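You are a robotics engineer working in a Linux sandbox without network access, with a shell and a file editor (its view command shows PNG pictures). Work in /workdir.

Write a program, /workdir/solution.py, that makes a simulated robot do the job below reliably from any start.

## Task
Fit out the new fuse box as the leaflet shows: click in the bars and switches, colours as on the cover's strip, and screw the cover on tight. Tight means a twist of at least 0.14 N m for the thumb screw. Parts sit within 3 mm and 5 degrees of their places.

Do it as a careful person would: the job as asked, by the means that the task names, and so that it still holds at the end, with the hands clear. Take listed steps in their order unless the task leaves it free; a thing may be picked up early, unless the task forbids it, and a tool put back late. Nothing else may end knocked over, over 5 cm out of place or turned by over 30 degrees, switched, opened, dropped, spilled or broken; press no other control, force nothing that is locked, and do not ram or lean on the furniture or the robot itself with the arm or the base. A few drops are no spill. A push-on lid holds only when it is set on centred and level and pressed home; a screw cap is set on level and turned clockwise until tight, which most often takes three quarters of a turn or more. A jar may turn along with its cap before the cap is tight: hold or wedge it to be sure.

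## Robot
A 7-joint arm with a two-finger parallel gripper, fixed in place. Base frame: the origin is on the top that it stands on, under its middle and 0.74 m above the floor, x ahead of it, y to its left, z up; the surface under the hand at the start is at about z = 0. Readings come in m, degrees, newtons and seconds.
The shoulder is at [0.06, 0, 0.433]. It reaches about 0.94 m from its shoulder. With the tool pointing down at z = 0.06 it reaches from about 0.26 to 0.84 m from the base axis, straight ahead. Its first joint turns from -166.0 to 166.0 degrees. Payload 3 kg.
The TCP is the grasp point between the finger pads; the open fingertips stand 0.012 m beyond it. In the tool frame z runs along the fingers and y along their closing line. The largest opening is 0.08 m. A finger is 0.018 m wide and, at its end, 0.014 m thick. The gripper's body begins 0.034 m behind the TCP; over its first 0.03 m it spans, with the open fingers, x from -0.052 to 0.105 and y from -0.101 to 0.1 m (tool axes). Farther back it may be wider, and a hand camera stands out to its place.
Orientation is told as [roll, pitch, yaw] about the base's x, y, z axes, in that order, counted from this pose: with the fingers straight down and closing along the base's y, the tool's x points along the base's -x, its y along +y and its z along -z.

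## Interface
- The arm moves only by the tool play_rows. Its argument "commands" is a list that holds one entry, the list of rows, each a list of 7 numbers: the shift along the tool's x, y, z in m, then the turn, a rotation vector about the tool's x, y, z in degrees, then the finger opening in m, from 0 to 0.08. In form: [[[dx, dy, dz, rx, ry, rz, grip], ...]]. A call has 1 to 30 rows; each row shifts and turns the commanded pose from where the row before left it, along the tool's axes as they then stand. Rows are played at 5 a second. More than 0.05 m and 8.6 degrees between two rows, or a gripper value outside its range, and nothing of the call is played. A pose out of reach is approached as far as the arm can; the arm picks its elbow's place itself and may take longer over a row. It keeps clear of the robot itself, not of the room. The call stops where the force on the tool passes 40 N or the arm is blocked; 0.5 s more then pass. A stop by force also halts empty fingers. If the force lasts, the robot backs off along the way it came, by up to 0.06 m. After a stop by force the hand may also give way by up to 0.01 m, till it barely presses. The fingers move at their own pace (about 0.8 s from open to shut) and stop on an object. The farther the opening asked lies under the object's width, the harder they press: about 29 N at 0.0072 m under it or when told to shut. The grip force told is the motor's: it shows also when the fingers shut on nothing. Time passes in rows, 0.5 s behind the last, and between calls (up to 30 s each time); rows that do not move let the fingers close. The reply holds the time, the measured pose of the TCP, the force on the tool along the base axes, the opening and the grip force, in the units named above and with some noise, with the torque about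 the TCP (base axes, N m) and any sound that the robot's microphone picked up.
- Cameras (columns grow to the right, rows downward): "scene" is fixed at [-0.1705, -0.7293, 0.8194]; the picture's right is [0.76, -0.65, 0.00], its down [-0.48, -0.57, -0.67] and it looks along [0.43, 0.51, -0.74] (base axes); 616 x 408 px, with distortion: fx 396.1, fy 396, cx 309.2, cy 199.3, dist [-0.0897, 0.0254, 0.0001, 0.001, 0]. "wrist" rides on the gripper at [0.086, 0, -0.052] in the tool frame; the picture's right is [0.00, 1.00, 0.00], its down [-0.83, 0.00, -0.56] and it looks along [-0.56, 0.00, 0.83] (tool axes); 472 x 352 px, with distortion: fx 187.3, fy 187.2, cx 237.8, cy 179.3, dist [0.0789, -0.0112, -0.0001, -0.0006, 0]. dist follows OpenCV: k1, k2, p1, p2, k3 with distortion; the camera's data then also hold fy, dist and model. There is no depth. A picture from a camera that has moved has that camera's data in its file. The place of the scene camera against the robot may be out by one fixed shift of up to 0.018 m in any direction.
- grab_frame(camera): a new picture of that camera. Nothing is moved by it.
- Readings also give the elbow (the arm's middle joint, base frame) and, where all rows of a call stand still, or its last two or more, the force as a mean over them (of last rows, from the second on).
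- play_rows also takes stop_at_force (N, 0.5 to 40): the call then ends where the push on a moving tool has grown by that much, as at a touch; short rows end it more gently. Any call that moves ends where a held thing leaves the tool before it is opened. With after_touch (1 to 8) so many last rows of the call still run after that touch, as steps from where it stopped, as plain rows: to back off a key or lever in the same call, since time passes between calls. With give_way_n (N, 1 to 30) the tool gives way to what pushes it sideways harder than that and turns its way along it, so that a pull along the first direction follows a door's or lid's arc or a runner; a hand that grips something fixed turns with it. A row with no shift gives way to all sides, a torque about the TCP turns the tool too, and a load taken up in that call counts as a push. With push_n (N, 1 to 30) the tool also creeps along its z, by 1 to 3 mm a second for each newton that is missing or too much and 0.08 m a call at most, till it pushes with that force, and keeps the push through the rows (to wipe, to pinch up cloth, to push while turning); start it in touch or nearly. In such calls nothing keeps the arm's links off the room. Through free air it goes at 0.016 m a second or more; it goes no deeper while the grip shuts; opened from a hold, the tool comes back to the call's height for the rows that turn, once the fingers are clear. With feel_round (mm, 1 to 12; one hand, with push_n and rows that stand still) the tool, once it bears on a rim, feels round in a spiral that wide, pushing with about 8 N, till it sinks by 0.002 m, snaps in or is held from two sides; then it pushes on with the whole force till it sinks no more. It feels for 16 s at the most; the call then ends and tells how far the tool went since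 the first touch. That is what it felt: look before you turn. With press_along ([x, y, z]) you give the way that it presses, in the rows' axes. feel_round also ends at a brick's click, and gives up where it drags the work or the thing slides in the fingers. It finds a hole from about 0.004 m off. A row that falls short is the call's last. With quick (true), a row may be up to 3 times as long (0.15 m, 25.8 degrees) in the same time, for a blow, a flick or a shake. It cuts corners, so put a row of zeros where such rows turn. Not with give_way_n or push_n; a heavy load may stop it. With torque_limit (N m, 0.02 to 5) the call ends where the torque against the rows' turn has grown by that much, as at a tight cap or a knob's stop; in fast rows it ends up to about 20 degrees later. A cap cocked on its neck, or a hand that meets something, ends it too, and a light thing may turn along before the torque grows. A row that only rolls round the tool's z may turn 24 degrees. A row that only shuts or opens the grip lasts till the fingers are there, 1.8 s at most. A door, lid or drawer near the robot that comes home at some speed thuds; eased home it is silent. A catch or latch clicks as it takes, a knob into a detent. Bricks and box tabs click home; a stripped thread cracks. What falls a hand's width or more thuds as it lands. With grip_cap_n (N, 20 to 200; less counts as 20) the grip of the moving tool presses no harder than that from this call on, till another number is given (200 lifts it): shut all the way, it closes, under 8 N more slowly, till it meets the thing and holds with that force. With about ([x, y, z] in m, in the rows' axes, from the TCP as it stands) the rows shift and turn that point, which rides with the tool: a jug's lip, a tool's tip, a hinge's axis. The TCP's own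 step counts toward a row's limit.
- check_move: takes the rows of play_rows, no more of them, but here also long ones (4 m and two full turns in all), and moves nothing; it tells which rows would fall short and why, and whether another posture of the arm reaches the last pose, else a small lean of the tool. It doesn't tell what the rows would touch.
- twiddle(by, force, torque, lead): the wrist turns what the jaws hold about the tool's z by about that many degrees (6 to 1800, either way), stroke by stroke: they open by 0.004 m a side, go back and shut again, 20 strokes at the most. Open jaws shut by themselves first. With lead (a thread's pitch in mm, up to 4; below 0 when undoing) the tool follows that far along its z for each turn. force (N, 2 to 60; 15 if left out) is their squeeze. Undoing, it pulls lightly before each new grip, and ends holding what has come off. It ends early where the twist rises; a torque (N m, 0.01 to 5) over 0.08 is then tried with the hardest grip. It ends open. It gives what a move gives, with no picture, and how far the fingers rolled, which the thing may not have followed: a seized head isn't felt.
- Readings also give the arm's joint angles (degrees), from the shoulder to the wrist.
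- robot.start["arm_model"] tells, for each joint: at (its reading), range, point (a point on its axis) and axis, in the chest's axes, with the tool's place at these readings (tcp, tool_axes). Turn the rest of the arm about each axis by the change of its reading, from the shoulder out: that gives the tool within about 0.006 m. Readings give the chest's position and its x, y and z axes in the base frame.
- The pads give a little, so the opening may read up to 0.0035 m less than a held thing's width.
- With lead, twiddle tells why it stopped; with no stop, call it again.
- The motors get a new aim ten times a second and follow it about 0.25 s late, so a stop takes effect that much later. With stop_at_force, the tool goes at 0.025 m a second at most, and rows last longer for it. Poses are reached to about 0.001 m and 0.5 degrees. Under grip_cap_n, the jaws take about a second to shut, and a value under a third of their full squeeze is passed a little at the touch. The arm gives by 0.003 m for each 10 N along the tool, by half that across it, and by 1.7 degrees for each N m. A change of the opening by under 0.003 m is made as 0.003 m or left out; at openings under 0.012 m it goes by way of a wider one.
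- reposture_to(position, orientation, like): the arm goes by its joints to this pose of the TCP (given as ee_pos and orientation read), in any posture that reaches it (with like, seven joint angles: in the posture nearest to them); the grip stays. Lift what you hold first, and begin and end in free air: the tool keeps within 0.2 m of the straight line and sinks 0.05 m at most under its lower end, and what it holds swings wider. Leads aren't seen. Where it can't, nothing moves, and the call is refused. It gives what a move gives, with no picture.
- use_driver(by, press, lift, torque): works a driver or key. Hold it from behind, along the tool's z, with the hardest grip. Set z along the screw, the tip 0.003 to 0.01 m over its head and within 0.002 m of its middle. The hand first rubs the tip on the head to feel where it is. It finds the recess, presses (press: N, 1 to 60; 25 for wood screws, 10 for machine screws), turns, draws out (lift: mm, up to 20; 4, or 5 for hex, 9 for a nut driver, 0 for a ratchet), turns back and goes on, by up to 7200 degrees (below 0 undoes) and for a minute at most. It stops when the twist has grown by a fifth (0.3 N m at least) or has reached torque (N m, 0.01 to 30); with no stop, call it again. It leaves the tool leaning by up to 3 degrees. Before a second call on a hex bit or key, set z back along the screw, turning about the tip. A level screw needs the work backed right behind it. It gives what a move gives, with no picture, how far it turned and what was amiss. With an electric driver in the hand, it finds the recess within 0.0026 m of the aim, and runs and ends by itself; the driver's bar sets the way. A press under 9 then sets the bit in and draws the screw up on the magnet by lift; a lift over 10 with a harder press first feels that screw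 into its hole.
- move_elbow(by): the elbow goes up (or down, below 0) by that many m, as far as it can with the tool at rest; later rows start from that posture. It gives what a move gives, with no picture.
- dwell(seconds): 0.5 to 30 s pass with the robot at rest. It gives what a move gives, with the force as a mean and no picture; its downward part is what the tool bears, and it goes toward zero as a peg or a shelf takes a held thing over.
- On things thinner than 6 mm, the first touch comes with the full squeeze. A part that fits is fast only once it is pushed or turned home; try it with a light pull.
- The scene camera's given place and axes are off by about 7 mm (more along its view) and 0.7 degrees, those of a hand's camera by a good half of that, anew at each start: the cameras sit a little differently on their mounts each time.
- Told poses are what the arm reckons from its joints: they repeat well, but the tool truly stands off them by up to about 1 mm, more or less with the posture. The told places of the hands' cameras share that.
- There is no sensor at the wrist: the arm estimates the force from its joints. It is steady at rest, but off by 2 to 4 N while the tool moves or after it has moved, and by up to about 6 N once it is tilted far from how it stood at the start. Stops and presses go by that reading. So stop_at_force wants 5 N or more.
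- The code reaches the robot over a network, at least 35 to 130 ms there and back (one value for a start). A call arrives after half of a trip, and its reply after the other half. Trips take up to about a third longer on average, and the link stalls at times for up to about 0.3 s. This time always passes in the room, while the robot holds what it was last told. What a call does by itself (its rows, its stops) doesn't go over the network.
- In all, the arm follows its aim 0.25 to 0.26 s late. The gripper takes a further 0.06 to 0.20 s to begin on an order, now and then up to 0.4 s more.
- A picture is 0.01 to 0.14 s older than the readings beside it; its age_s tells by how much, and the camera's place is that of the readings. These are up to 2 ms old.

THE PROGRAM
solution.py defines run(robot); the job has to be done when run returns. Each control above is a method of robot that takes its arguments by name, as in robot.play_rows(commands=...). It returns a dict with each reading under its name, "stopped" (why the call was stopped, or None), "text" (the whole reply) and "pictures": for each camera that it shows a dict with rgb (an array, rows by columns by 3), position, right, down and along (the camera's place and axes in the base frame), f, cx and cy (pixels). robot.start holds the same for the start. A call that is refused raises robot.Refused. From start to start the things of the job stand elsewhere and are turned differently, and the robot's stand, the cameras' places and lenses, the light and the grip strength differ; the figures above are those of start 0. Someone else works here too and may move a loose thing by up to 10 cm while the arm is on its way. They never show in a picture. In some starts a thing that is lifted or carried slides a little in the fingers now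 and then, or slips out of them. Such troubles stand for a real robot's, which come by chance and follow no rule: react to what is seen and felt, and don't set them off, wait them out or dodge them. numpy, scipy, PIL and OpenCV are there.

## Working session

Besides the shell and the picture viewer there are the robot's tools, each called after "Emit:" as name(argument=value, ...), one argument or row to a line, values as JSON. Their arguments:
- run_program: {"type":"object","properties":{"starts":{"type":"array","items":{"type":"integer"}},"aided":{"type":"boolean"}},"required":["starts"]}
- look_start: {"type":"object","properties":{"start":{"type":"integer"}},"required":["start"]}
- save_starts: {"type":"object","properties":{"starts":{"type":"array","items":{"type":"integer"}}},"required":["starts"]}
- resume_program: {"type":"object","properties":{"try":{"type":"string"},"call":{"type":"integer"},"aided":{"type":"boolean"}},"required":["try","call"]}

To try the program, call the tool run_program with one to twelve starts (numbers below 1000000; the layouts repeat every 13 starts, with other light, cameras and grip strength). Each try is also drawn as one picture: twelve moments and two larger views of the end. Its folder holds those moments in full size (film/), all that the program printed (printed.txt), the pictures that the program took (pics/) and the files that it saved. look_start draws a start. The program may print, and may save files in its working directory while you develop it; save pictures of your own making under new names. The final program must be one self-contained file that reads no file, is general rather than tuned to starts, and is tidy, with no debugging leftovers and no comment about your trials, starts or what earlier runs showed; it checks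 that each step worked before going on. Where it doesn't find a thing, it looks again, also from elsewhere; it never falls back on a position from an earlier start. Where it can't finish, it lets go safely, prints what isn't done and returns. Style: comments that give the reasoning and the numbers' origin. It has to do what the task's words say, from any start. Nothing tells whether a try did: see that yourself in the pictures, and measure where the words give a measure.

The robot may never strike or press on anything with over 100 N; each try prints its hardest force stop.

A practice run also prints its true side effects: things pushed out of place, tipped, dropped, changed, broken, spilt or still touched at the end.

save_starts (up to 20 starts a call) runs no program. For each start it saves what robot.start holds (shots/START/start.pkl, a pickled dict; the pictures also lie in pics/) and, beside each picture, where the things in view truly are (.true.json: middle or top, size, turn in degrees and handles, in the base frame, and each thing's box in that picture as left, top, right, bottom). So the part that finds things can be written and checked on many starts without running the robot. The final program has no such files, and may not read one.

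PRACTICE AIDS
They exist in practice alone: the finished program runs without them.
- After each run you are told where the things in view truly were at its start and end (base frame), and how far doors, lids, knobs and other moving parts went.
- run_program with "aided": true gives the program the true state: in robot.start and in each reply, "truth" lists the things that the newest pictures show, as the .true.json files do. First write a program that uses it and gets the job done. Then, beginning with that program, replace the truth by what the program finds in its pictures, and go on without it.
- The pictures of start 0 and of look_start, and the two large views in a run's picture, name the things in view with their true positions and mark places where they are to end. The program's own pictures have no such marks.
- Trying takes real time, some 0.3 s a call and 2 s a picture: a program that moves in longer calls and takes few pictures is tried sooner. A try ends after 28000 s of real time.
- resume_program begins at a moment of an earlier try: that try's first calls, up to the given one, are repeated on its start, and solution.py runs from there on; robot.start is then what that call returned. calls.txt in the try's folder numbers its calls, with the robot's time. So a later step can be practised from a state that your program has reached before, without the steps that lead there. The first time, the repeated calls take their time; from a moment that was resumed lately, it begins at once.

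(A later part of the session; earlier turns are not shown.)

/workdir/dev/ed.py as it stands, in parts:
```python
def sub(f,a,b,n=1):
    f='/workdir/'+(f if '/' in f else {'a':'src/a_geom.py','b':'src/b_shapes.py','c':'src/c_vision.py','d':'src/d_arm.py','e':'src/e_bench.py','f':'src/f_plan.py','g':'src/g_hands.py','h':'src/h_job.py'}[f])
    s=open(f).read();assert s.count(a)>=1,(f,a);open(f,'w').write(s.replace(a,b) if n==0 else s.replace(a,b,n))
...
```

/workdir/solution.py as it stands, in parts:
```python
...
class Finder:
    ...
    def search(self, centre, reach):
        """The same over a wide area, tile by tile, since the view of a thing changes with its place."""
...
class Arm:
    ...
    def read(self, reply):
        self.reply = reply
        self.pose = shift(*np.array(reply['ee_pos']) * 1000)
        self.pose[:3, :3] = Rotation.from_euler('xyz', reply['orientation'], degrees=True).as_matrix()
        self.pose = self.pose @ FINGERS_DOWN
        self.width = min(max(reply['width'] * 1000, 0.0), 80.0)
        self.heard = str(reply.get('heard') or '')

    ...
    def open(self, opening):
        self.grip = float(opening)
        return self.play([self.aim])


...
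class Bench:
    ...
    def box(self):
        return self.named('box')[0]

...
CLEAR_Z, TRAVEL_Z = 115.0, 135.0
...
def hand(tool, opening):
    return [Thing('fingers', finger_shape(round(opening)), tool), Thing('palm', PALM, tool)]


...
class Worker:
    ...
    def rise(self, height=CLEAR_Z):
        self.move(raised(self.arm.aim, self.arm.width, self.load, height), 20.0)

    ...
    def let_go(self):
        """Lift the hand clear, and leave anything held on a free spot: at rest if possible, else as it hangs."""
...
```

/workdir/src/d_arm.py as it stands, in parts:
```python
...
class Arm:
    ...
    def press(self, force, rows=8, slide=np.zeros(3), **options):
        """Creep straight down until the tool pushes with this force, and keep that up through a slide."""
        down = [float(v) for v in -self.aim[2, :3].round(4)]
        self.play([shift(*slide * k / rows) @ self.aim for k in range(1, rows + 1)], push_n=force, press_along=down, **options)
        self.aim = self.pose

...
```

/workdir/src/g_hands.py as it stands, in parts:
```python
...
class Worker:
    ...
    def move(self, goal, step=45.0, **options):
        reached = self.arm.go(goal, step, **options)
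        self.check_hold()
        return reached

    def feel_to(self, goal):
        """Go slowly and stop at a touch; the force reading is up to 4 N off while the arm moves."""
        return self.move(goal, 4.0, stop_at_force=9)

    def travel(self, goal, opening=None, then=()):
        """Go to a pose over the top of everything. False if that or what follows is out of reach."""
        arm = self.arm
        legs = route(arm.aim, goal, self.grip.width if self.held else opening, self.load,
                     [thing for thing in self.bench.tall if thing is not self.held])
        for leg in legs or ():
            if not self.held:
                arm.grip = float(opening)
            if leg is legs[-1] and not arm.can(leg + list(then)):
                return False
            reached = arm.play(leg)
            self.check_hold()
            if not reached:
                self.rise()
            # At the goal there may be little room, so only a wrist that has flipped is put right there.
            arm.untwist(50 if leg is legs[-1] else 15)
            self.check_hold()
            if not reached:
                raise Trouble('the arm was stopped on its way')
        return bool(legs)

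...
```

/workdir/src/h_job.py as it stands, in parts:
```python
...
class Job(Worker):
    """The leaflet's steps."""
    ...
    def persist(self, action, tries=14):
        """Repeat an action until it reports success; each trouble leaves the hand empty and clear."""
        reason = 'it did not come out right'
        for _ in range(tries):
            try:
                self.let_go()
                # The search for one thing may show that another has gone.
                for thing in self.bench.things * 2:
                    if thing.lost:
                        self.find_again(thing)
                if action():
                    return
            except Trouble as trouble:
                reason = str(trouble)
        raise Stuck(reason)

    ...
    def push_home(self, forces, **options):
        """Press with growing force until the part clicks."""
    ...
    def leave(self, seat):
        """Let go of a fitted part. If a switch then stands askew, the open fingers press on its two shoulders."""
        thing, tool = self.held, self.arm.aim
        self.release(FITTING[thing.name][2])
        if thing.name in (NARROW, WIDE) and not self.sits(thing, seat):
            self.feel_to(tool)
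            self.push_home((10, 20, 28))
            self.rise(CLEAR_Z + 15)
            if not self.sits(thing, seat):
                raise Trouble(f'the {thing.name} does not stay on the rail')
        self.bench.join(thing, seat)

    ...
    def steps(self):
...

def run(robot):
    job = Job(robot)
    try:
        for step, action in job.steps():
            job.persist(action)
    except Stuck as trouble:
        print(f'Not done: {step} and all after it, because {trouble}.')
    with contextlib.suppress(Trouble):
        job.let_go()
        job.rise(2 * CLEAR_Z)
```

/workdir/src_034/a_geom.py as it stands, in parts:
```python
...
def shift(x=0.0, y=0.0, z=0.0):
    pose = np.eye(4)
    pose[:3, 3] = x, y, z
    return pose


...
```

```bash
cd /workdir/dev; cat > e_.py <<'E'
from ed import *
sub('g','''    def travel(self, goal''','''    def touch(self, goal):
        """Put the fingertips on something up to 5 mm under the goal. Hard on hard jolts, so that part is gone at 5 mm/s."""
        if self.feel_to(goal):
            self.move(shift(z=-5) @ goal, 1.0, stop_at_force=7)

    def travel(self, goal''')
sub('g','''                self.feel_to(tool)
                arm.press(7)''','''                self.touch(tool)
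                arm.press(7)''')
sub('h','''            self.feel_to(tool)
            self.push_home((10, 20, 28))''','''            self.touch(tool)
            self.push_home((10, 20, 28))''')
E
python e_.py; cd ..; ls src; cat src/a_geom.py src/b_shapes.py
```

```text
a_geom.py
b_shapes.py
c_vision.py
d_arm.py
e_bench.py
f_plan.py
g_hands.py
h_job.py
import collections
import contextlib
import functools
import itertools
import math

import cv2
import numpy as np
from scipy.optimize import linear_sum_assignment
from scipy.spatial.transform import Rotation


# ------------------------------------------------------------------ poses (4 x 4, mm)

def shift(x=0.0, y=0.0, z=0.0):
    pose = np.eye(4)
    pose[:3, 3] = x, y, z
    return pose


def turn(x=0.0, y=0.0, z=0.0):
    """The turn by a rotation vector in degrees."""
    pose = np.eye(4)
    pose[:3, :3] = cv2.Rodrigues(np.radians([x, y, z]).astype(float))[0]
    return pose


def upright(x, y, yaw, z=0.0):
    return shift(x, y, z) @ turn(z=yaw)


def inverse(pose):
    back = np.eye(4)
    back[:3, :3] = pose[:3, :3].T
    back[:3, 3] = -pose[:3, 3] @ pose[:3, :3]
    return back


def carry(pose, points):
    return np.asarray(points, float) @ pose[:3, :3].T + pose[:3, 3]


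def twist(pose):
    """A pose as six numbers: its shift, then its rotation vector in degrees."""
    return np.r_[pose[:3, 3], Rotation.from_matrix(pose[:3, :3]).as_rotvec(degrees=True)]


def untwist(six):
    return shift(*six[:3]) @ turn(*six[3:])


def apart(a, b):
    """Distance (mm) and angle (degrees) between two poses."""
    six = twist(inverse(a) @ b)
    return np.linalg.norm(six[:3]), np.linalg.norm(six[3:])


def blend(a, b, share):
    return a @ untwist(twist(inverse(a) @ b) * share)


def yaw_of(pose):
    return math.degrees(math.atan2(pose[1, 0], pose[0, 0]))


def wrap(angle, middle=0.0):
    return (angle - middle + 180) % 360 - 180 + middle


def sample(items, most):
    """So many of the items, from all over the list."""
    return [items[k] for k in np.linspace(0, len(items) - 1, min(most, len(items))).round().astype(int)]


def unit(vectors):
    return vectors / np.maximum(np.linalg.norm(vectors, axis=-1, keepdims=True), 1e-9)


# ------------------------------------------------------------------ shapes

# Rough colours (red, green, blue as shares of white). They only say which way
# the colour changes across an edge.
TONES = dict(white=(1, 1, 1), dark=(.22, .21, .21), steel=(.85, .86, .88), grey=(.36, .35, .36),
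             wood=(.85, .68, .47), board=(.55, .4, .24), brass=(.68, .52, .2), copper=(.5, .3, .2),
             table=(.54, .42, .33), paint=(.5, .42, .58), red=(.95, .35, .33), purple=(.62, .45, .8),
             blue=(.33, .48, .78), green=(.33, .6, .33), yellow=(.98, .85, .35), orange=(.98, .65, .38),
             black=(.3, .3, .3))


def block(x0, x1, y0, y1, z0, z1, tone):
    x0, x1, y0, y1 = *sorted((x0, x1)), *sorted((y0, y1))
    return np.array([(x0, y0), (x1, y0), (x1, y1), (x0, y1)], float), z0, z1, tone


def rod(x, y, radius, z0, z1, tone, sides=12):
    angles = np.arange(sides) * 2 * math.pi / sides
    radius *= 2 / (1 + math.cos(math.pi / sides))
    return np.c_[x + radius * np.cos(angles), y + radius * np.sin(angles)], z0, z1, tone


def label(x0, x1, y0, y1, z, tone):
    return block(x0, x1, y0, y1, z - .1, z + .1, tone)


class Shape:
    """A union of upright convex prisms, kept as bounding planes and as points along the edges.

    The first prism's tone is the one that the shape is known by."""

    def __init__(self, prisms, step=2.0):
        self.prisms, self.tone, self.step = prisms, prisms[0][3], step
        planes, self.first, self.corners, tones, edges = [], [], [], [], []
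        for outline, z0, z1, tone in prisms:
            self.first.append(len(planes))
            self.corners.append(np.array([(*corner, z) for corner in outline for z in (z0, z1)]))
            planes += [(0, 0, 1, z1), (0, 0, -1, -z0)]
            for a, b in zip(outline, np.roll(outline, -1, 0)):
                normal = unit(np.array([b[1] - a[1], a[0] - b[0]]))
                planes.append((*normal, 0, normal @ a))
                edges.append(((*a, z1), (*b, z1)))
                if z1 - z0 > 1:
                    edges += [((*a, z0), (*b, z0)), ((*a, z0), (*a, z1))]
            tones += [TONES[tone]] * (len(outline) + 2)
        planes = np.array(planes, np.float32)
        self.normals, self.offsets, self.tones = planes[:, :3], planes[:, 3], np.array(tones)
        self.owner = np.searchsorted(self.first, np.arange(len(planes)), 'right') - 1
        points, tangents, ranks = [], [], []
        for a, b in np.array(edges, float):
            count = max(1, round(np.linalg.norm(b - a) / step))
            points.append(a + np.outer((np.arange(count) + .5) / count, b - a))
            tangents.append(np.tile(unit(b - a), (count, 1)))
            ranks.append(np.arange(count) - count // 2)
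        self.points, self.tangents, self.ranks = map(np.concatenate, (points, tangents, ranks))
        self.low, self.high = self.points.min(0), self.points.max(0)
        self.middle = (self.low + self.high) / 2
        self.radius = np.linalg.norm(self.high - self.middle)
        self.vertices = np.concatenate(self.corners)

    def joined(self, other, pose):
        """This shape with another standing upright in it."""
        return Shape(self.prisms + [(outline @ pose[:2, :2].T + pose[:2, 3], z0 + pose[2, 3], z1 + pose[2, 3], tone)
                                    for outline, z0, z1, tone in other.prisms])

    def near(self, points, margin):
        return ((points > self.low - margin) & (points < self.high + margin)).all(1)

    def distance(self, points):
        """How far each point lies outside (negative inside); a little short at corners."""
        heights = points.astype(np.float32) @ self.normals.T - self.offsets
        return np.maximum.reduceat(heights, self.first, 1).min(1)

    def trace(self, origin, rays):
        """Where rays from one point first meet the shape: distance (inf for none) and plane."""
        slope = rays.astype(np.float32) @ self.normals.T
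        slope[abs(slope) < 1e-7] = 1e-7
        at = (self.offsets - self.normals @ origin.astype(np.float32)) / slope
        entries = np.where(slope < 0, at, -np.inf)
        enter = np.maximum.reduceat(entries, self.first, 1)
        leave = np.minimum.reduceat(np.where(slope > 0, at, np.inf), self.first, 1)
        enter[(enter >= leave) | (enter <= 0)] = np.inf
        prism = enter.argmin(1)
        plane = np.where(self.owner == prism[:, None], entries, -np.inf).argmax(1)
        return enter.min(1), plane


class Thing:
    """A shape at a pose in the base frame."""

    def __init__(self, name, shape, pose):
        self.name, self.shape, self.pose = name, shape, pose
        self.lost = self.fresh = self.doubtful = False
        # The colours seen on it, and the tool's poses at which it could not be taken.
        self.colours, self.snags = [], []

    def at(self, pose):
        return Thing(self.name, self.shape, pose)

    @property
    def middle(self):
        return carry(self.pose, self.shape.middle)

    @property
    def bounds(self):
        vertices = carry(self.pose, self.shape.vertices)
        return vertices.min(0), vertices.max(0)


def gap(a, b, enough=30.0):
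    """Clearance between two things, counted up to enough.

    Convex bodies overlap only if an edge of one enters the other."""
    (low_a, high_a), (low_b, high_b) = a.bounds, b.bounds
    if max((low_a - high_b).max(), (low_b - high_a).max()) > enough:
        return enough
    least = enough
    for one, other in ((a, b), (b, a)):
        points = carry(inverse(other.pose) @ one.pose, one.shape.points)
        points = points[other.shape.near(points, enough)]
        if len(points):
            least = min(least, float(other.shape.distance(points).min()))
    return least


def overlap(a, b):
    """Whether two things would fill the same space, with the inner halves of their prisms."""
    return any(other.shape.distance(carry(inverse(other.pose) @ one.pose, np.concatenate(
        [np.r_[(corners + corners.mean(0)) / 2, [corners.mean(0)]] for corners in one.shape.corners]))).min() < -1.5
        for one, other in ((a, b), (b, a))) or gap(a, b, 1) < -3


def room(things, others, enough=30.0):
    return min((gap(thing, other, enough) for thing in things for other in others), default=enough)


def lowest(things):
    return min(thing.bounds[0][2] for thing in things)


# The kit's sizes in mm, measured in pictures of it. Every part has its origin under its middle.
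# In the box and the cover x runs along the rail and +y is the side of the earth and neutral bars.
MODULE = 18
FLOOR, CLIP_TOP, RIM, POST_TOP, POST_X = 17.5, 22.5, 45.0, 76.0, 133.0
ON_RAIL = 30.5
BAR_SEATS = {'neutral bar': (60, 60, 40, 'blue'), 'earth bar': (-60, 60, 40, 'green'),
             'busbar': (-18, -34, 81, 'orange')}


def box_shape():
    parts = [block(-147.3, 147.3, -82.3, 82.3, 13, FLOOR, 'white'), block(-167.1, 167.1, -99.5, 99.5, 0, 13, 'board'),
             block(-108.7, 108.7, -17.6, 17.6, 34.4, 35.2, 'steel'), block(-108.7, 108.7, -12, 12, FLOOR, 34.4, 'steel')]
    for side in (-1, 1):
        parts += [block(-150, 150, side * 82.3, side * 84.9, 13, RIM, 'white'),
                  block(side * 147.3, side * 150, -82.3, 82.3, 13, RIM, 'white'),
                  block(side * 108.7, side * 115.6, -19.7, 19.7, 29, 48.8, 'steel'),
                  rod(side * POST_X, 0, 8, FLOOR, 62, 'white'), rod(side * POST_X, 0, 7.8, 62, POST_TOP, 'brass'),
                  rod(side * POST_X, 0, 2.5, POST_TOP - .1, POST_TOP + .1, 'dark', 8)]
    for x, y, half, tone in BAR_SEATS.values():
        length, width = (25, 5) if half < 50 else (30, 4.5)
        parts.append(label(x - length, x + length, y - width, y + width, FLOOR, tone))
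        for end in (-1, 1):
            inner, outer = x + end * (half + .6), x + end * (half + 3.2)
            parts.append(block(inner, outer, y - 9.2, y + 9.2, FLOOR, CLIP_TOP, 'white'))
            parts += [block(inner - end * 7, inner, y + side * 6.6, y + side * 9.2, FLOOR, CLIP_TOP, 'white') for side in (-1, 1)]
    return Shape(parts)


@functools.cache
def breaker_shape(modules, tone='paint'):
    half = modules * MODULE / 2 - .15
    parts = [block(-half, half, -26, 41, 5.7, 44, 'white'), block(-half, half, -41, -26, 11.3, 44, 'white'),
             block(-half, half, -26, -18, 0, 5.7, 'white'), block(-half, half, 18, 41, 0, 5.7, 'white'),
             block(-half, half, -22.5, 22.5, 44, 62, 'white'),
             label(1.2 - half, half - 1.2, 1.5, 20.9, 62, tone), label(2.4 - half, half - 2.4, -17.9, -2.2, 62, 'dark'),
             block(3 - half, half - 3, -17, -10.2, 62, 69.5, tone)]
    for x in (np.arange(modules) - (modules - 1) / 2) * MODULE:
        parts += [rod(x, y, 3.7, 43.9, 44.1, 'grey', 8) for y in (-32, 32)]
    return Shape(parts)


def bar_shape(tone):
    return Shape([block(-40, 40, -6, 6, 0, 20, tone), block(-37, 37, -4, 4, 20, 29, 'brass')])


def busbar_shape():
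    pins = [block(k * MODULE - 2, k * MODULE + 2, -.6, .6, 11, 23, 'copper') for k in range(-4, 5)]
    return Shape([block(-81, 81, -6, 6, 0, 11, 'grey')] + pins)


COVER_TOP, HANDLE_Y, STRIP_Y = 33.3, -46.0, 33.2


def cover_shape():
    under = COVER_TOP - 2
    parts = [block(-50, 50, HANDLE_Y - 5, HANDLE_Y + 5, COVER_TOP, 49, 'white'),
             label(-107.3, 107.3, STRIP_Y - 3.9, STRIP_Y + 3.9, COVER_TOP, 'paint'),
             label(-45, 45, 62.5, 73.7, COVER_TOP, 'yellow')]
    for side in (-1, 1):
        parts += [block(-150, 150, side * 23.4, side * 85, under, COVER_TOP, 'white'),
                  block(side * 109, side * 150, -23.4, 23.4, under, COVER_TOP, 'white'),
                  block(-150, 150, side * 82.5, side * 85, 0, under, 'white'),
                  block(side * 147.5, side * 150, -82.5, 82.5, 0, under, 'white'),
                  rod(side * POST_X, 0, 3.3, COVER_TOP - .1, COVER_TOP + .1, 'dark', 8)]
    return Shape(parts)


def rack_shape():
    return Shape([block(-45, 45, -22, 22, 0, 22, 'wood')])


def leaflet_shape():
    return Shape([block(-210, 210, 3, 305, -3, 0, 'white')])


def screw_shape():
    return Shape([rod(0, 0, 10.7, 19, 29, 'dark', 16), rod(0, 0, 2.5, 0, 19, 'steel', 8)])


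@functools.cache
def finger_shape(opening, extra=0.0):
    """Both fingers in the tool frame: pads 18 x 14 up to 12 beyond the TCP, thicker behind them, then their slide."""
    parts = [block(-22, 22, -101, 101, -45, -34, 'dark')]
    for side in (-1, 1):
        for z0, z1, thick in ((-8, 12 + extra, 14), (-15, -8, 20), (-34, -15, 27)):
            parts.append(block(-9 - extra, 9 + extra, side * (opening / 2 - extra), side * (opening / 2 + thick + extra),
                               z0, z1, 'dark'))
    return Shape(parts)


# The hand's body, the block on its back, its camera and its neck, as the scene camera shows them.
PALM = Shape([block(-22, 22, -101, 101, -60, -34, 'white'), block(-32, 32, -101, 101, -155, -60, 'white'),
              block(-53, 0, -17, 17, -86, -48, 'dark'), block(0, 114, -16, 16, -100, -51, 'dark'),
              rod(0, 0, 60, -330, -110, 'white', 8)], 4)
# The housing of the joint before the last, along its axis; the forearm meets it at either end.
WRIST = Shape([rod(0, 0, 60, -130, 130, 'white', 8)], 10)
# The room's wall, counted from the foot of the leaflet, which stands some 200 before it and up to 8 degrees askew.
WALL = Shape([(np.array([(0, 190), (side * 900, 64), (side * 900, 600), (0, 600)], float)[::side], 0, 900, 'copper')
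              for side in (-1, 1)], 100)

# The plate that the arm stands on overhangs the table; behind it stands a mast.
STAND = Thing('stand', Shape([block(-210, 140, -130, 230, 70, 100, 'dark'), rod(0, 0, 110, 0, 70, 'steel'),
                              rod(60, 0, 75, 100, 400, 'white'), rod(-170, 180, 30, 100, 900, 'dark')]), np.eye(4))
```

```bash
cd /workdir; cat src/c_vision.py
```

```text
# ------------------------------------------------------------------ pictures

class Eye:
    """What all wrist pictures share: the camera's told mount and the correction found for it."""

    def __init__(self, mount):
        self.mount, self.fix, self.calibrated = mount, np.eye(4), False


def camera_pose(picture):
    pose = shift(*np.array(picture['position']) * 1000)
    pose[:3, :3] = Rotation.from_matrix(np.array([picture[k] for k in ('right', 'down', 'along')]).T).as_matrix()
    return pose


class Photo:
    """A wrist picture, scaled so that white is about 1 in each colour."""

    def __init__(self, picture, eye, tcp, opening):
        # The camera's told place strays from the tool's by up to 1 mm with the posture. Moves count from
        # the tool's, so that is used, with the camera's axes, which are told more finely.
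        self.eye, self.tool = eye, camera_pose(picture) @ inverse(eye.mount)
        self.tool[:3, 3] = tcp
        self.focal = np.array([picture['f'], picture.get('fy', picture['f'])])
        self.centre = np.array([picture['cx'], picture['cy']])
        self.lens = np.array(picture.get('dist', np.zeros(5)))[:4]
        # Drawn a little too large, the fingers also cover the blur round their outline.
        self.fingers = Thing('fingers', finger_shape(round(opening), 1.2), self.tool)
        rgb = np.asarray(picture['rgb'], np.float32)
        self.size = np.array(rgb.shape[1::-1])
        # The fingers and the kit are white, so the brightest unclipped pixels give the light's colour.
        pixels = cv2.blur(rgb, (3, 3))[::2, ::2].reshape(-1, 3)
        darkest = np.where(pixels.max(1) < 250, pixels.min(1), 0)
        self.image = rgb / np.median(pixels[darkest >= np.percentile(darkest, 96)], 0).clip(1)

    @property
    def pose(self):
        return self.tool @ self.eye.mount @ self.eye.fix

    def project(self, points):
        local = carry(inverse(self.pose), points)
        x, y = (local[..., k] / np.maximum(local[..., 2], 1e-3) for k in (0, 1))
        r2 = np.minimum(x * x + y * y, 4)
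        k1, k2, p1, p2 = self.lens
        radial = 1 + k1 * r2 + k2 * r2 * r2
        return self.centre + self.focal * np.stack([x * radial + 2 * p1 * x * y + p2 * (r2 + 2 * x * x),
                                                    y * radial + 2 * p2 * x * y + p1 * (r2 + 2 * y * y)], -1)

    def inside(self, pixels, border=3):
        return ((pixels > border) & (pixels < self.size - 1 - border)).all(-1)

    def free_of(self, things):
        """A mask of the pixels that neither the fingers nor these things cover."""
        mask = np.ones(self.image.shape[:2], np.float32)
        for thing in (self.fingers, *things):
            for corners in thing.shape.corners:
                points = carry(thing.pose, corners)
                ahead = carry(inverse(self.pose), points)[:, 2] > 5
                if ahead.sum() > 2:
                    pixels = self.project(points[ahead]).clip(-3000, 3000)
                    cv2.fillConvexPoly(mask, cv2.convexHull(np.round(pixels).astype(np.int32)), 0)
        return mask

    def sample(self, pixels, image=None):
        pixels = pixels.astype(np.float32)
        return cv2.remap(self.image if image is None else image, pixels[..., 0], pixels[..., 1],
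                         cv2.INTER_CUBIC, borderMode=cv2.BORDER_REPLICATE)


def hue(rgb):
    """Colours with their brightness taken out."""
    level = rgb.mean(-1, keepdims=True).clip(0)
    return (rgb - level) / (level + .12)


def render(origin, rays, things):
    """Distance, expected colour, surface normal and index of the thing (-1: the table) along each ray."""
    depth = origin[2] / np.maximum(-rays[:, 2], 1e-3) + 5
    colour, normal = np.tile(TONES['table'], (len(rays), 1)), np.tile((0., 0., 1.), (len(rays), 1))
    which = np.full(len(rays), -1)
    for index, thing in enumerate(things):
        offset = thing.middle - origin
        close = np.nonzero(offset @ offset - np.maximum(rays @ offset, 0) ** 2 < thing.shape.radius ** 2 + 1)[0]
        if len(close):
            reach, plane = thing.shape.trace(carry(inverse(thing.pose), origin), rays[close] @ thing.pose[:3, :3])
            nearer = reach < depth[close]
            hit, plane = close[nearer], plane[nearer]
            depth[hit], which[hit] = reach[nearer], index
            normal[hit] = thing.shape.normals[plane] @ thing.pose[:3, :3].T
            # The light comes from above: sides show about 70 % as bright as tops.
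            colour[hit] = thing.shape.tones[plane] * (.7 + .3 * normal[hit, 2:].clip(0))
    return depth, colour, normal, which


class Outline:
    """The edge points of a thing that a photo should show, and how the colour changes across each."""

    def __init__(self, photo, thing, others, spacing=3.0):
        self.photo, self.thing = photo, thing
        shape, origin = thing.shape, photo.pose[:3, 3]
        points, tangents = carry(thing.pose, shape.points), shape.tangents @ thing.pose[:3, :3].T
        pixels = photo.project(points)
        stretch = np.linalg.norm(photo.project(points + tangents) - pixels, axis=1)
        stride = np.maximum(1, np.round(spacing / shape.step / np.maximum(stretch, .05)))
        keep = np.nonzero(photo.inside(pixels, 5) & (shape.ranks % stride == 0) & (stretch > .1))[0]
        points, tangents = points[keep], tangents[keep]
        reach = np.linalg.norm(points - origin, axis=1)
        rays = unit(points - origin)
        # One ray to the edge itself and one most of a pixel to either side of it.
        across = unit(np.cross(rays, tangents))
        aside = across * .7 / photo.focal[0]
        depth, colour, normal, which = (part.reshape(3, len(keep), *part.shape[1:]) for part in render(
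            origin, unit(np.concatenate([rays, rays - aside, rays + aside])), [thing, photo.fingers, *others]))
        change = colour[2] - colour[1]
        plain = (abs(change).max(1) < .05) & ((normal[1] * normal[2]).sum(1) > .8) & (abs(depth[1] - depth[2]) < 4 + reach / 80)
        blocked = (depth[0] < reach - .8) | ((which != 0) & (depth < reach)).any(0) | (which == 1).any(0)
        good = ~plain & ~blocked & (which[1:] == 0).any(0)
        self.points, self.tangents = shape.points[keep[good]], shape.tangents[keep[good]]
        # A shadow keeps the hue but can outweigh a small step in brightness.
        step = np.log(colour[2].mean(1) / colour[1].mean(1))[:, None]
        self.across, self.change = across[good], (hue(colour[2]) - hue(colour[1]) + .3 * (step - step.clip(-.35, .35)))[good]
        # Between like colours only shading marks an edge, and it may go either way.
        tones = colour / (.7 + .3 * normal[..., 2:].clip(0))
        self.strong = (np.linalg.norm([tones[2] - tones[1], change], axis=2).min(0) > .27 * tones[1:].mean((0, 2)) + .05)[good]

    def match(self, radius):
        """Look for each edge within radius pixels along its normal."""
        photo, pose = self.photo, self.thing.pose
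        points = carry(pose, self.points)
        pixels = photo.project(points)
        along = unit(photo.project(points + self.tangents @ pose[:3, :3].T) - pixels)
        self.normals = along[:, ::-1] * (1, -1)
        self.normals *= np.sign(((photo.project(points + self.across) - pixels) * self.normals).sum(1))[:, None]
        steps = np.arange(-radius - 2.5, radius + 2.51, .5)
        line = pixels[:, None] + steps[:, None] * self.normals[:, None]
        profile = sum(photo.sample(line + k * along[:, None]) for k in (-1, 0, 1)) / 3
        # The lens blurs light, not pixel values; squaring undoes the gamma that would shift each edge.
        level = profile.mean((1, 2), keepdims=True)
        light, hues = (profile ** 2).mean(2, keepdims=True) / (2 * level * (level + .3) + .01), hue(profile)
        # The camera blurs hue more than brightness, so hue is compared over three pixels, brightness over one.
        fine = light[:, 4:-2] - light[:, 2:-4]
        slope = fine + .5 * (hues[:, 6:] - hues[:, :-6])
        wanted = (slope * unit(self.change)[:, None]).sum(2)
        slope = np.where(self.strong[:, None], wanted + np.minimum(wanted, abs(fine[..., 0])), np.linalg.norm(slope, axis=2))
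        before, peak, after, steps = slope[:, :-2], slope[:, 1:-1], slope[:, 2:], steps[4:-4]
        merit = np.where((peak >= before) & (peak > after), peak * np.exp(-.5 * (steps / (.6 * radius)) ** 2), -1)
        best = np.arange(len(points)), merit.argmax(1)
        before, peak, after = before[best], peak[best], after[best]
        self.offsets = steps[best[1]] + .25 * (before - after) / np.minimum(before - 2 * peak + after, -1e-6)
        self.found = (merit[best] > 0) & (peak > .03)
        self.weights = self.found * np.where(self.strong, 1, .4) * np.clip(peak / .15, 0, 1)
        self.targets = pixels + self.offsets[:, None] * self.normals

    def equations(self):
        """Misses in pixels and their rates of change with the thing's and the camera's six motions."""
        photo, pose = self.photo, self.thing.pose
        points = carry(pose, self.points)
        pixels = photo.project(points)
        pull = np.stack([((photo.project(points + step) - pixels) * self.normals).sum(1) * 10
                         for step in np.eye(3) / 10], 1)
        rates = [np.c_[push, np.radians(np.cross(local, push))] for push, local in (
            (pull @ pose[:3, :3], self.points), (-pull @ photo.pose[:3, :3], carry(inverse(photo.pose), points)))]
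        return ((pixels - self.targets) * self.normals).sum(1), *rates


# How far each of a thing's six motions (mm and degrees, in the base frame) is expected to be off.
ON_TABLE = (30, 30, .02, .02, .02, 15)


def fit(things, photos, others=(), slack=ON_TABLE, radii=(5, 3, 2, 2), calibrate=False, frame=np.eye(4)):
    """Move the things (and, to calibrate, the camera on its mount) until their edges lie on those in the photos.

    slack counts along the axes of frame. Returns for each thing the share of its clear edges
    that was found within a pixel, and their number."""
    eye, count = photos[0].eye, len(things)
    homes = [thing.pose for thing in things]
    stiffness = np.r_[np.tile(1 / np.array(slack, float) ** 2, count), np.array([8., 8, 8, 1, 1, 1]) ** -2 if calibrate else [1e9] * 6]
    axes = [np.kron(np.eye(2), home[:3, :3].T @ frame[:3, :3]) for home in homes]
    start, state = eye.fix, np.zeros(6 * count + 6)
    for index, radius in enumerate(radii):
        if index in (0, len(radii) // 2):
            outlines = [(k, Outline(photo, thing, [t for t in (*things, *others) if t is not thing]))
                        for k, thing in enumerate(things) for photo in photos
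                        if photo.inside(photo.project(carry(thing.pose, thing.shape.points[::20]))).any()]
            outlines = [(k, outline) for k, outline in outlines if len(outline.points)]
        for _, outline in outlines:
            outline.match(radius)
        for _ in range(3):
            matrix, vector = np.diag(stiffness), stiffness * state
            for k, outline in outlines:
                miss, own, camera = outline.equations()
                rates = np.c_[own @ axes[k], camera]
                # Neighbouring points err alike, so each counts as good to about a pixel only.
                weights = outline.weights / (1 + (miss / max(.4, radius / 4)) ** 2)
                slots = np.r_[6 * k:6 * k + 6, 6 * count:6 * count + 6]
                matrix[np.ix_(slots, slots)] += rates.T @ (rates * weights[:, None])
                vector[slots] += rates.T @ (miss * weights)
            state -= np.linalg.solve(matrix, vector)
            for k, thing in enumerate(things):
                thing.pose = homes[k] @ untwist(axes[k] @ state[6 * k:6 * k + 6])
            if calibrate:
                eye.fix = start @ untwist(state[-6:])
    hits, totals = np.zeros(count), np.zeros(count)
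    for k, outline in outlines:
        outline.match(2)
        hits[k] += (outline.strong & outline.found & (abs(outline.offsets) < 1)).sum()
        totals[k] += outline.strong.sum()
    return hits / np.maximum(totals, 1), totals


def shade(rgb):
    """Colours as brightness and two hue numbers, weighted so that a shadow changes them little."""
    level = rgb.mean(-1).clip(0) + .15
    return np.stack([.4 * np.log(level), (rgb[..., 0] - rgb[..., 1]) / level, (rgb[..., 1] - rgb[..., 2]) / level], -1)


def affinity(rgb, tone):
    """1 for the tone, 0 for the table's colour and for others as far from it."""
    wanted = shade(np.array(TONES[tone]) * .9)
    return (1.2 - np.linalg.norm(shade(rgb) - wanted, axis=-1)
            / np.linalg.norm(shade(np.array(TONES['table']) * .9) - wanted)).clip(0, 1)


def colours_of(thing, tone, photos, others):
    """The colours that each photo shows where the thing should have this tone."""
    steps = np.arange(-thing.shape.radius, thing.shape.radius, max(1.5, thing.shape.radius / 30))
    found = []
    for photo in photos:
        origin = photo.pose[:3, 3]
        right = unit(np.cross(thing.middle - origin, photo.pose[:3, 1]))
        points = thing.middle + steps[:, None, None] * unit(np.cross(thing.middle - origin, right)) + steps[:, None] * right
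        pixels = photo.project(points)
        inside = photo.inside(pixels)
        if inside.any():
            _, colour, _, which = render(origin, unit(points[inside] - origin), [thing, photo.fingers, *others])
            chosen = (which == 0) & (abs(unit(colour) - unit(np.array(TONES[tone]))).max(1) < 1e-4)
            if chosen.sum() > 8:
                found.append(photo.sample(pixels)[inside][chosen])
    return found


def hue_cost(samples, tone):
    """How badly the colours seen fit a tone. Glare adds white, so the most colourful view counts."""
    def tint(rgb):
        return np.stack([rgb[..., 0] - rgb[..., 1], rgb[..., 1] - rgb[..., 2]], -1) / (rgb.mean(-1, keepdims=True) + .2)
    if not samples:
        return .5
    seen = max((tint(colours).mean(0) for colours in samples), key=np.linalg.norm)
    strength = min(np.linalg.norm(seen) / .25, 1)
    if tone == 'black':
        return strength
    return (1 - strength) * .7 + min(strength * np.linalg.norm(unit(seen) - unit(tint(np.array(TONES[tone])))), 1.2)


def square_grid(centre, count, cell, z):
    steps = np.arange(-count, count + 1) * cell
    x, y = np.meshgrid(centre[0] + steps, centre[1] + steps)
    return np.stack([x, y, np.full_like(x, z)], -1)


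def traits(rgb, tone):
    """Three numbers for each pixel: how like the tone it is, and the direction of any edge through it.

    Directions are doubled, so an edge reads the same whichever side the shadow darkens."""
    rgb = np.float32(rgb)
    across, down = (cv2.Sobel(shade(cv2.GaussianBlur(rgb, (0, 0), .6)) * np.float32((1.6, 1, 1)), -1, *order, scale=1 / 8) for order in ((1, 0), (0, 1)))
    xx, yy, xy = ((a * b).sum(-1) for a, b in ((across, across), (down, down), (across, down)))
    strength = xx + yy + .05 ** 2
    return cv2.GaussianBlur(np.float32(np.stack([.6 * affinity(rgb, tone), (xx - yy) / strength, 2 * xy / strength], -1)), (0, 0), 1)


class Finder:
    """Looks for a model at every turn about z: photos are laid flat at its height and correlated with it as drawn."""

    def __init__(self, model, photos, others):
        self.model, self.tone = model, model.shape.tone
        # Standing upright, the kit's parts look nearly the same after half a turn.
        self.yaws = range(0, 180 if model.pose[2, 2] > .99 else 360, 10)
        points = carry(model.pose, model.shape.points)
        self.level = min(.75 * points[:, 2].max(), 52) if points[:, 2].max() < 150 else 0
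        self.extent = np.linalg.norm(points[points[:, 2] < 100, :2], axis=1).max() + 20
        self.cell = float(np.clip(self.extent / 22, 3, 9))
        self.layers = [(photo, photo.free_of(others), cv2.GaussianBlur(photo.image, (0, 0), self.cell / 6))
                       for photo in photos]

    def peaks(self, centre, reach):
        """Scores and poses of the best matches within reach of centre."""
        half, span = math.ceil(self.extent / self.cell) + 2, math.ceil(reach / self.cell)
        grid, patch = (square_grid(centre, count, self.cell, self.level) for count in (half + span, half))
        views = []
        for photo, mask, image in self.layers:
            pixels = photo.project(grid)
            free = cv2.erode(np.float32(photo.sample(pixels, mask) * photo.inside(pixels) > .5), np.ones((3, 3)))
            origin = photo.pose[:3, 3]
            steepness = -unit(grid[half + span, half + span] - origin)[2]
            if free.mean() * steepness > .08:
                views.append((free.mean() * steepness ** 2, origin, free, free[..., None] * traits(photo.sample(pixels, image), self.tone)))
        views = sorted(views, key=lambda view: -view[0])[:3]
        # A tile without the tone, or without edges, holds nothing.
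        if not any(((seen[..., 0] > .2) & (np.hypot(seen[..., 1], seen[..., 2]) > .3))[half // 2:-half // 2, half // 2:-half // 2].sum() > 15
                   for *_, seen in views):
            return []

        def slide(image, kernel):
            return cv2.matchTemplate(image, kernel, cv2.TM_CCORR)

        best, best_yaw = np.zeros((2, 2 * span + 1, 2 * span + 1))
        for yaw in self.yaws:
            thing = self.model.at(upright(*centre[:2], yaw) @ self.model.pose)
            joint = seen_spread = drawn_spread = whole = 0
            for _, origin, free, seen in views:
                _, colour, _, which = render(origin, unit(patch - origin).reshape(-1, 3), [thing])
                drawn = traits(colour.reshape(patch.shape) * .9, self.tone)
                # Only a band along the model's edges counts; its plain faces may bear print.
                rim = np.minimum(*(cv2.dilate(np.float32(part), np.ones((5, 5))) for part in (
                    (which == 0).reshape(patch.shape[:2]), np.hypot(drawn[..., 1], drawn[..., 2]) > .1)))
                drawn[..., 0] -= (drawn[..., 0] * rim).sum() / max(rim.sum(), 1)
                drawn *= rim[..., None]
                count, power = slide(free, rim) + 1e-3, (drawn * drawn).sum(-1)
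                total = slide(seen[..., 0].copy(), rim)
                joint += slide(seen, drawn) - total * slide(free, drawn[..., 0].copy()) / count
                seen_spread += slide((seen * seen).sum(-1), rim) - total * total / count + .02 * count
                drawn_spread += slide(free, power)
                whole = max(whole, power.sum())
            # The added share of one whole view keeps a glimpse of a corner from scoring high.
            score = joint / np.sqrt(seen_spread.clip(1e-3) * (drawn_spread.clip(0) + .3 * whole + 1e-3))
            best_yaw[score > best] = yaw
            best = np.maximum(best, score)
        rows, columns = np.nonzero((best == cv2.dilate(best, np.ones((5, 5)))) & (best > .25))
        return [(best[r, c], upright(*grid[r + half, c + half, :2], best_yaw[r, c]) @ self.model.pose)
                for r, c in zip(rows, columns)]

    def search(self, centre, reach):
        """The same over a wide area, tile by tile, since the view of a thing changes with its place."""
        tile = min(reach, 1.4 * self.extent)
        steps = np.arange(-round(reach / tile / 2 - .01), round(reach / tile / 2 - .01) + 1) * 2 * tile
        found = [peak for x in steps for y in steps if math.hypot(x, y) < reach + tile
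                 for peak in self.peaks((centre[0] + x, centre[1] + y), tile)]
        return sorted(found, key=lambda peak: -peak[0])
```

```bash
cd /workdir/dev; cat > e_.py <<'E'
from ed import *
s=open('../src/a_geom.py').read()
s='''"""Fit out the fuse box as its leaflet shows: three bars, ten switches, the cover and two thumb screws.

Seeing. Each part of the kit has a small solid model. The wrist camera's pictures are searched for these models,
whose edges are then fitted to the pictures' edges. The same fit corrects the camera's place on the hand.
The order of the switches is read from the strip on the cover.

Moving. Grips and ways are checked against the models of the parts, the hand and the robot's stand. Where the
box or a part lies too near the base for the hand, it is first slid or carried to a better place.

Checking. A part is looked at just before it is gripped, and again in the fingers over the box. It has to click,
or to sink to its height, before the next one is begun. A part that has been moved or has slipped is searched
for, stood up if need be, and fitted anew.

Lengths are in mm and angles in degrees; only the class Arm speaks the robot's own units.
"""
'''+s
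open('../src/a_geom.py','w').write(s)
sub('h','''            except Trouble as trouble:
                reason = str(trouble)''','''            except (Trouble, self.arm.robot.Refused) as trouble:
                reason = str(trouble)''')
s=open('../src/h_job.py').read()
s=s[:s.index('def run(robot):')]+'''def run(robot):
    job = Job(robot)
    try:
        for step, action in job.steps():
            job.persist(action)
    except Stuck as trouble:
        print(f'Not done: {step} and all after it, because {trouble}.')
    finally:
        # However it has gone, the hand ends empty and well clear of the work.
        with contextlib.suppress(Trouble, robot.Refused):
            job.let_go()
            job.rise(2 * CLEAR_Z)
'''
open('../src/h_job.py','w').write(s)
E
python e_.py; cd ..; python dev/mk.py final; python - <<'E'
import ast,re,builtins
s=open('/workdir/solution.py').read();t=ast.parse(s)
defs=set()
for n in ast.walk(t):
    if isinstance(n,(ast.FunctionDef,ast.ClassDef)): defs.add(n.name)
for n in t.body:
    if isinstance(n,ast.Assign):
        for x in ast.walk(n.targets[0]):
            if isinstance(x,ast.Name): defs.add(x.id)
print('unused',[d for d in defs if len(re.findall(r'\b'+d+r'\b',s))<2])
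print(len(s.splitlines()),'lines; longest',sorted(map(len,s.splitlines()))[-8:],sum(len(l)>130 for l in s.splitlines()))
print([l.strip()[:110] for l in s.splitlines() if re.search(r'\b(start \d|trial|earlier|tries show|debug|TODO|print\()',l)])
E
awk 'length>135 {print NR": "$0}' solution.py | cut -c1-200
```

```text
unused ['run']
2146 lines; longest [140, 141, 142, 144, 144, 146, 150, 153] 23
["print(f'Not done: {step} and all after it, because {trouble}.')"]
604:     across, down = (cv2.Sobel(shade(cv2.GaussianBlur(rgb, (0, 0), .6)) * np.float32((1.6, 1, 1)), -1, *order, scale=1 / 8) for order in ((1, 0), (0, 1)))
635:                 views.append((free.mean() * steepness ** 2, origin, free, free[..., None] * traits(photo.sample(pixels, image), self.tone)))
638:         if not any(((seen[..., 0] > .2) & (np.hypot(seen[..., 1], seen[..., 2]) > .3))[half // 2:-half // 2, half // 2:-half // 2].sum() > 15
923:             if evidence(share, count) > 1 and not any(overlap(thing, other) for other in others) and in_view(thing, photos, others) > .6:
972:         jolts = [best.at(middle @ untwist(six) @ inverse(middle) @ best.pose) for step in (8, -8) for six in np.diag([1, 1, 1, 2, 2, 2]) * step]
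1146:     SCREW: [(0, 0, z, turn(z=yaw), width) for z, width in ((24, 21.4), (6, 5), (-3, 5)) for yaw in range(0, 180, 30)] + [(0, 0, 14.5, Z, 29)],
1255:     rated = [(4 * seat_leeway(thing, grip, seat, tall), grip) for grip in fitting_grips(thing) if thing.pose[2, 2] > .96 or thing.name == SCREW]
1349:         steps = [] if rolling_grips(now, *goals) else [rest for rest in rests if rolling_grips(now, rest) and rolling_grips(rest, *goals)]
1436:         if all(next(drag_grips(start, leg, [o for o in fixed + loose if o not in met], table), None) for start, leg in zip(starts, legs)):
1667:         for point, photo in itertools.chain(self.views(old, 0, distance), sides, self.views(old, 650, distance), self.views(old, 300, .7 * distance)):
1932:         if self.grasp(thing, (grip for _, grip in grips), lambda grip: [raised(thing.pose @ grip.pose, grip.width, thing.at(inverse(grip.pose)))],
```

```bash
cd /workdir; wc -l solution.py; awk 'length>135{print FILENAME":"FNR": "length}' solution.py src/*.py; ls; ls runs | tail -5
```

```text
2146 solution.py
solution.py:604: 153
solution.py:635: 140
solution.py:638: 141
solution.py:923: 137
solution.py:972: 144
solution.py:1146: 142
solution.py:1255: 144
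solution.py:1349: 138
solution.py:1436: 138
solution.py:1667: 150
solution.py:1932: 146
src/c_vision.py:266: 153
src/c_vision.py:297: 140
src/c_vision.py:300: 141
src/e_bench.py:64: 137
src/e_bench.py:113: 144
src/f_plan.py:24: 142
src/f_plan.py:133: 144
src/f_plan.py:227: 138
src/f_plan.py:314: 138
src/g_hands.py:203: 150
src/h_job.py:122: 146
dev
log.txt
pics
runs
shots
solution.py
src
src_025
src_027
src_031
src_034
start0
v
036_start63
037_start67
037_start71
038_start67
038_start71
```

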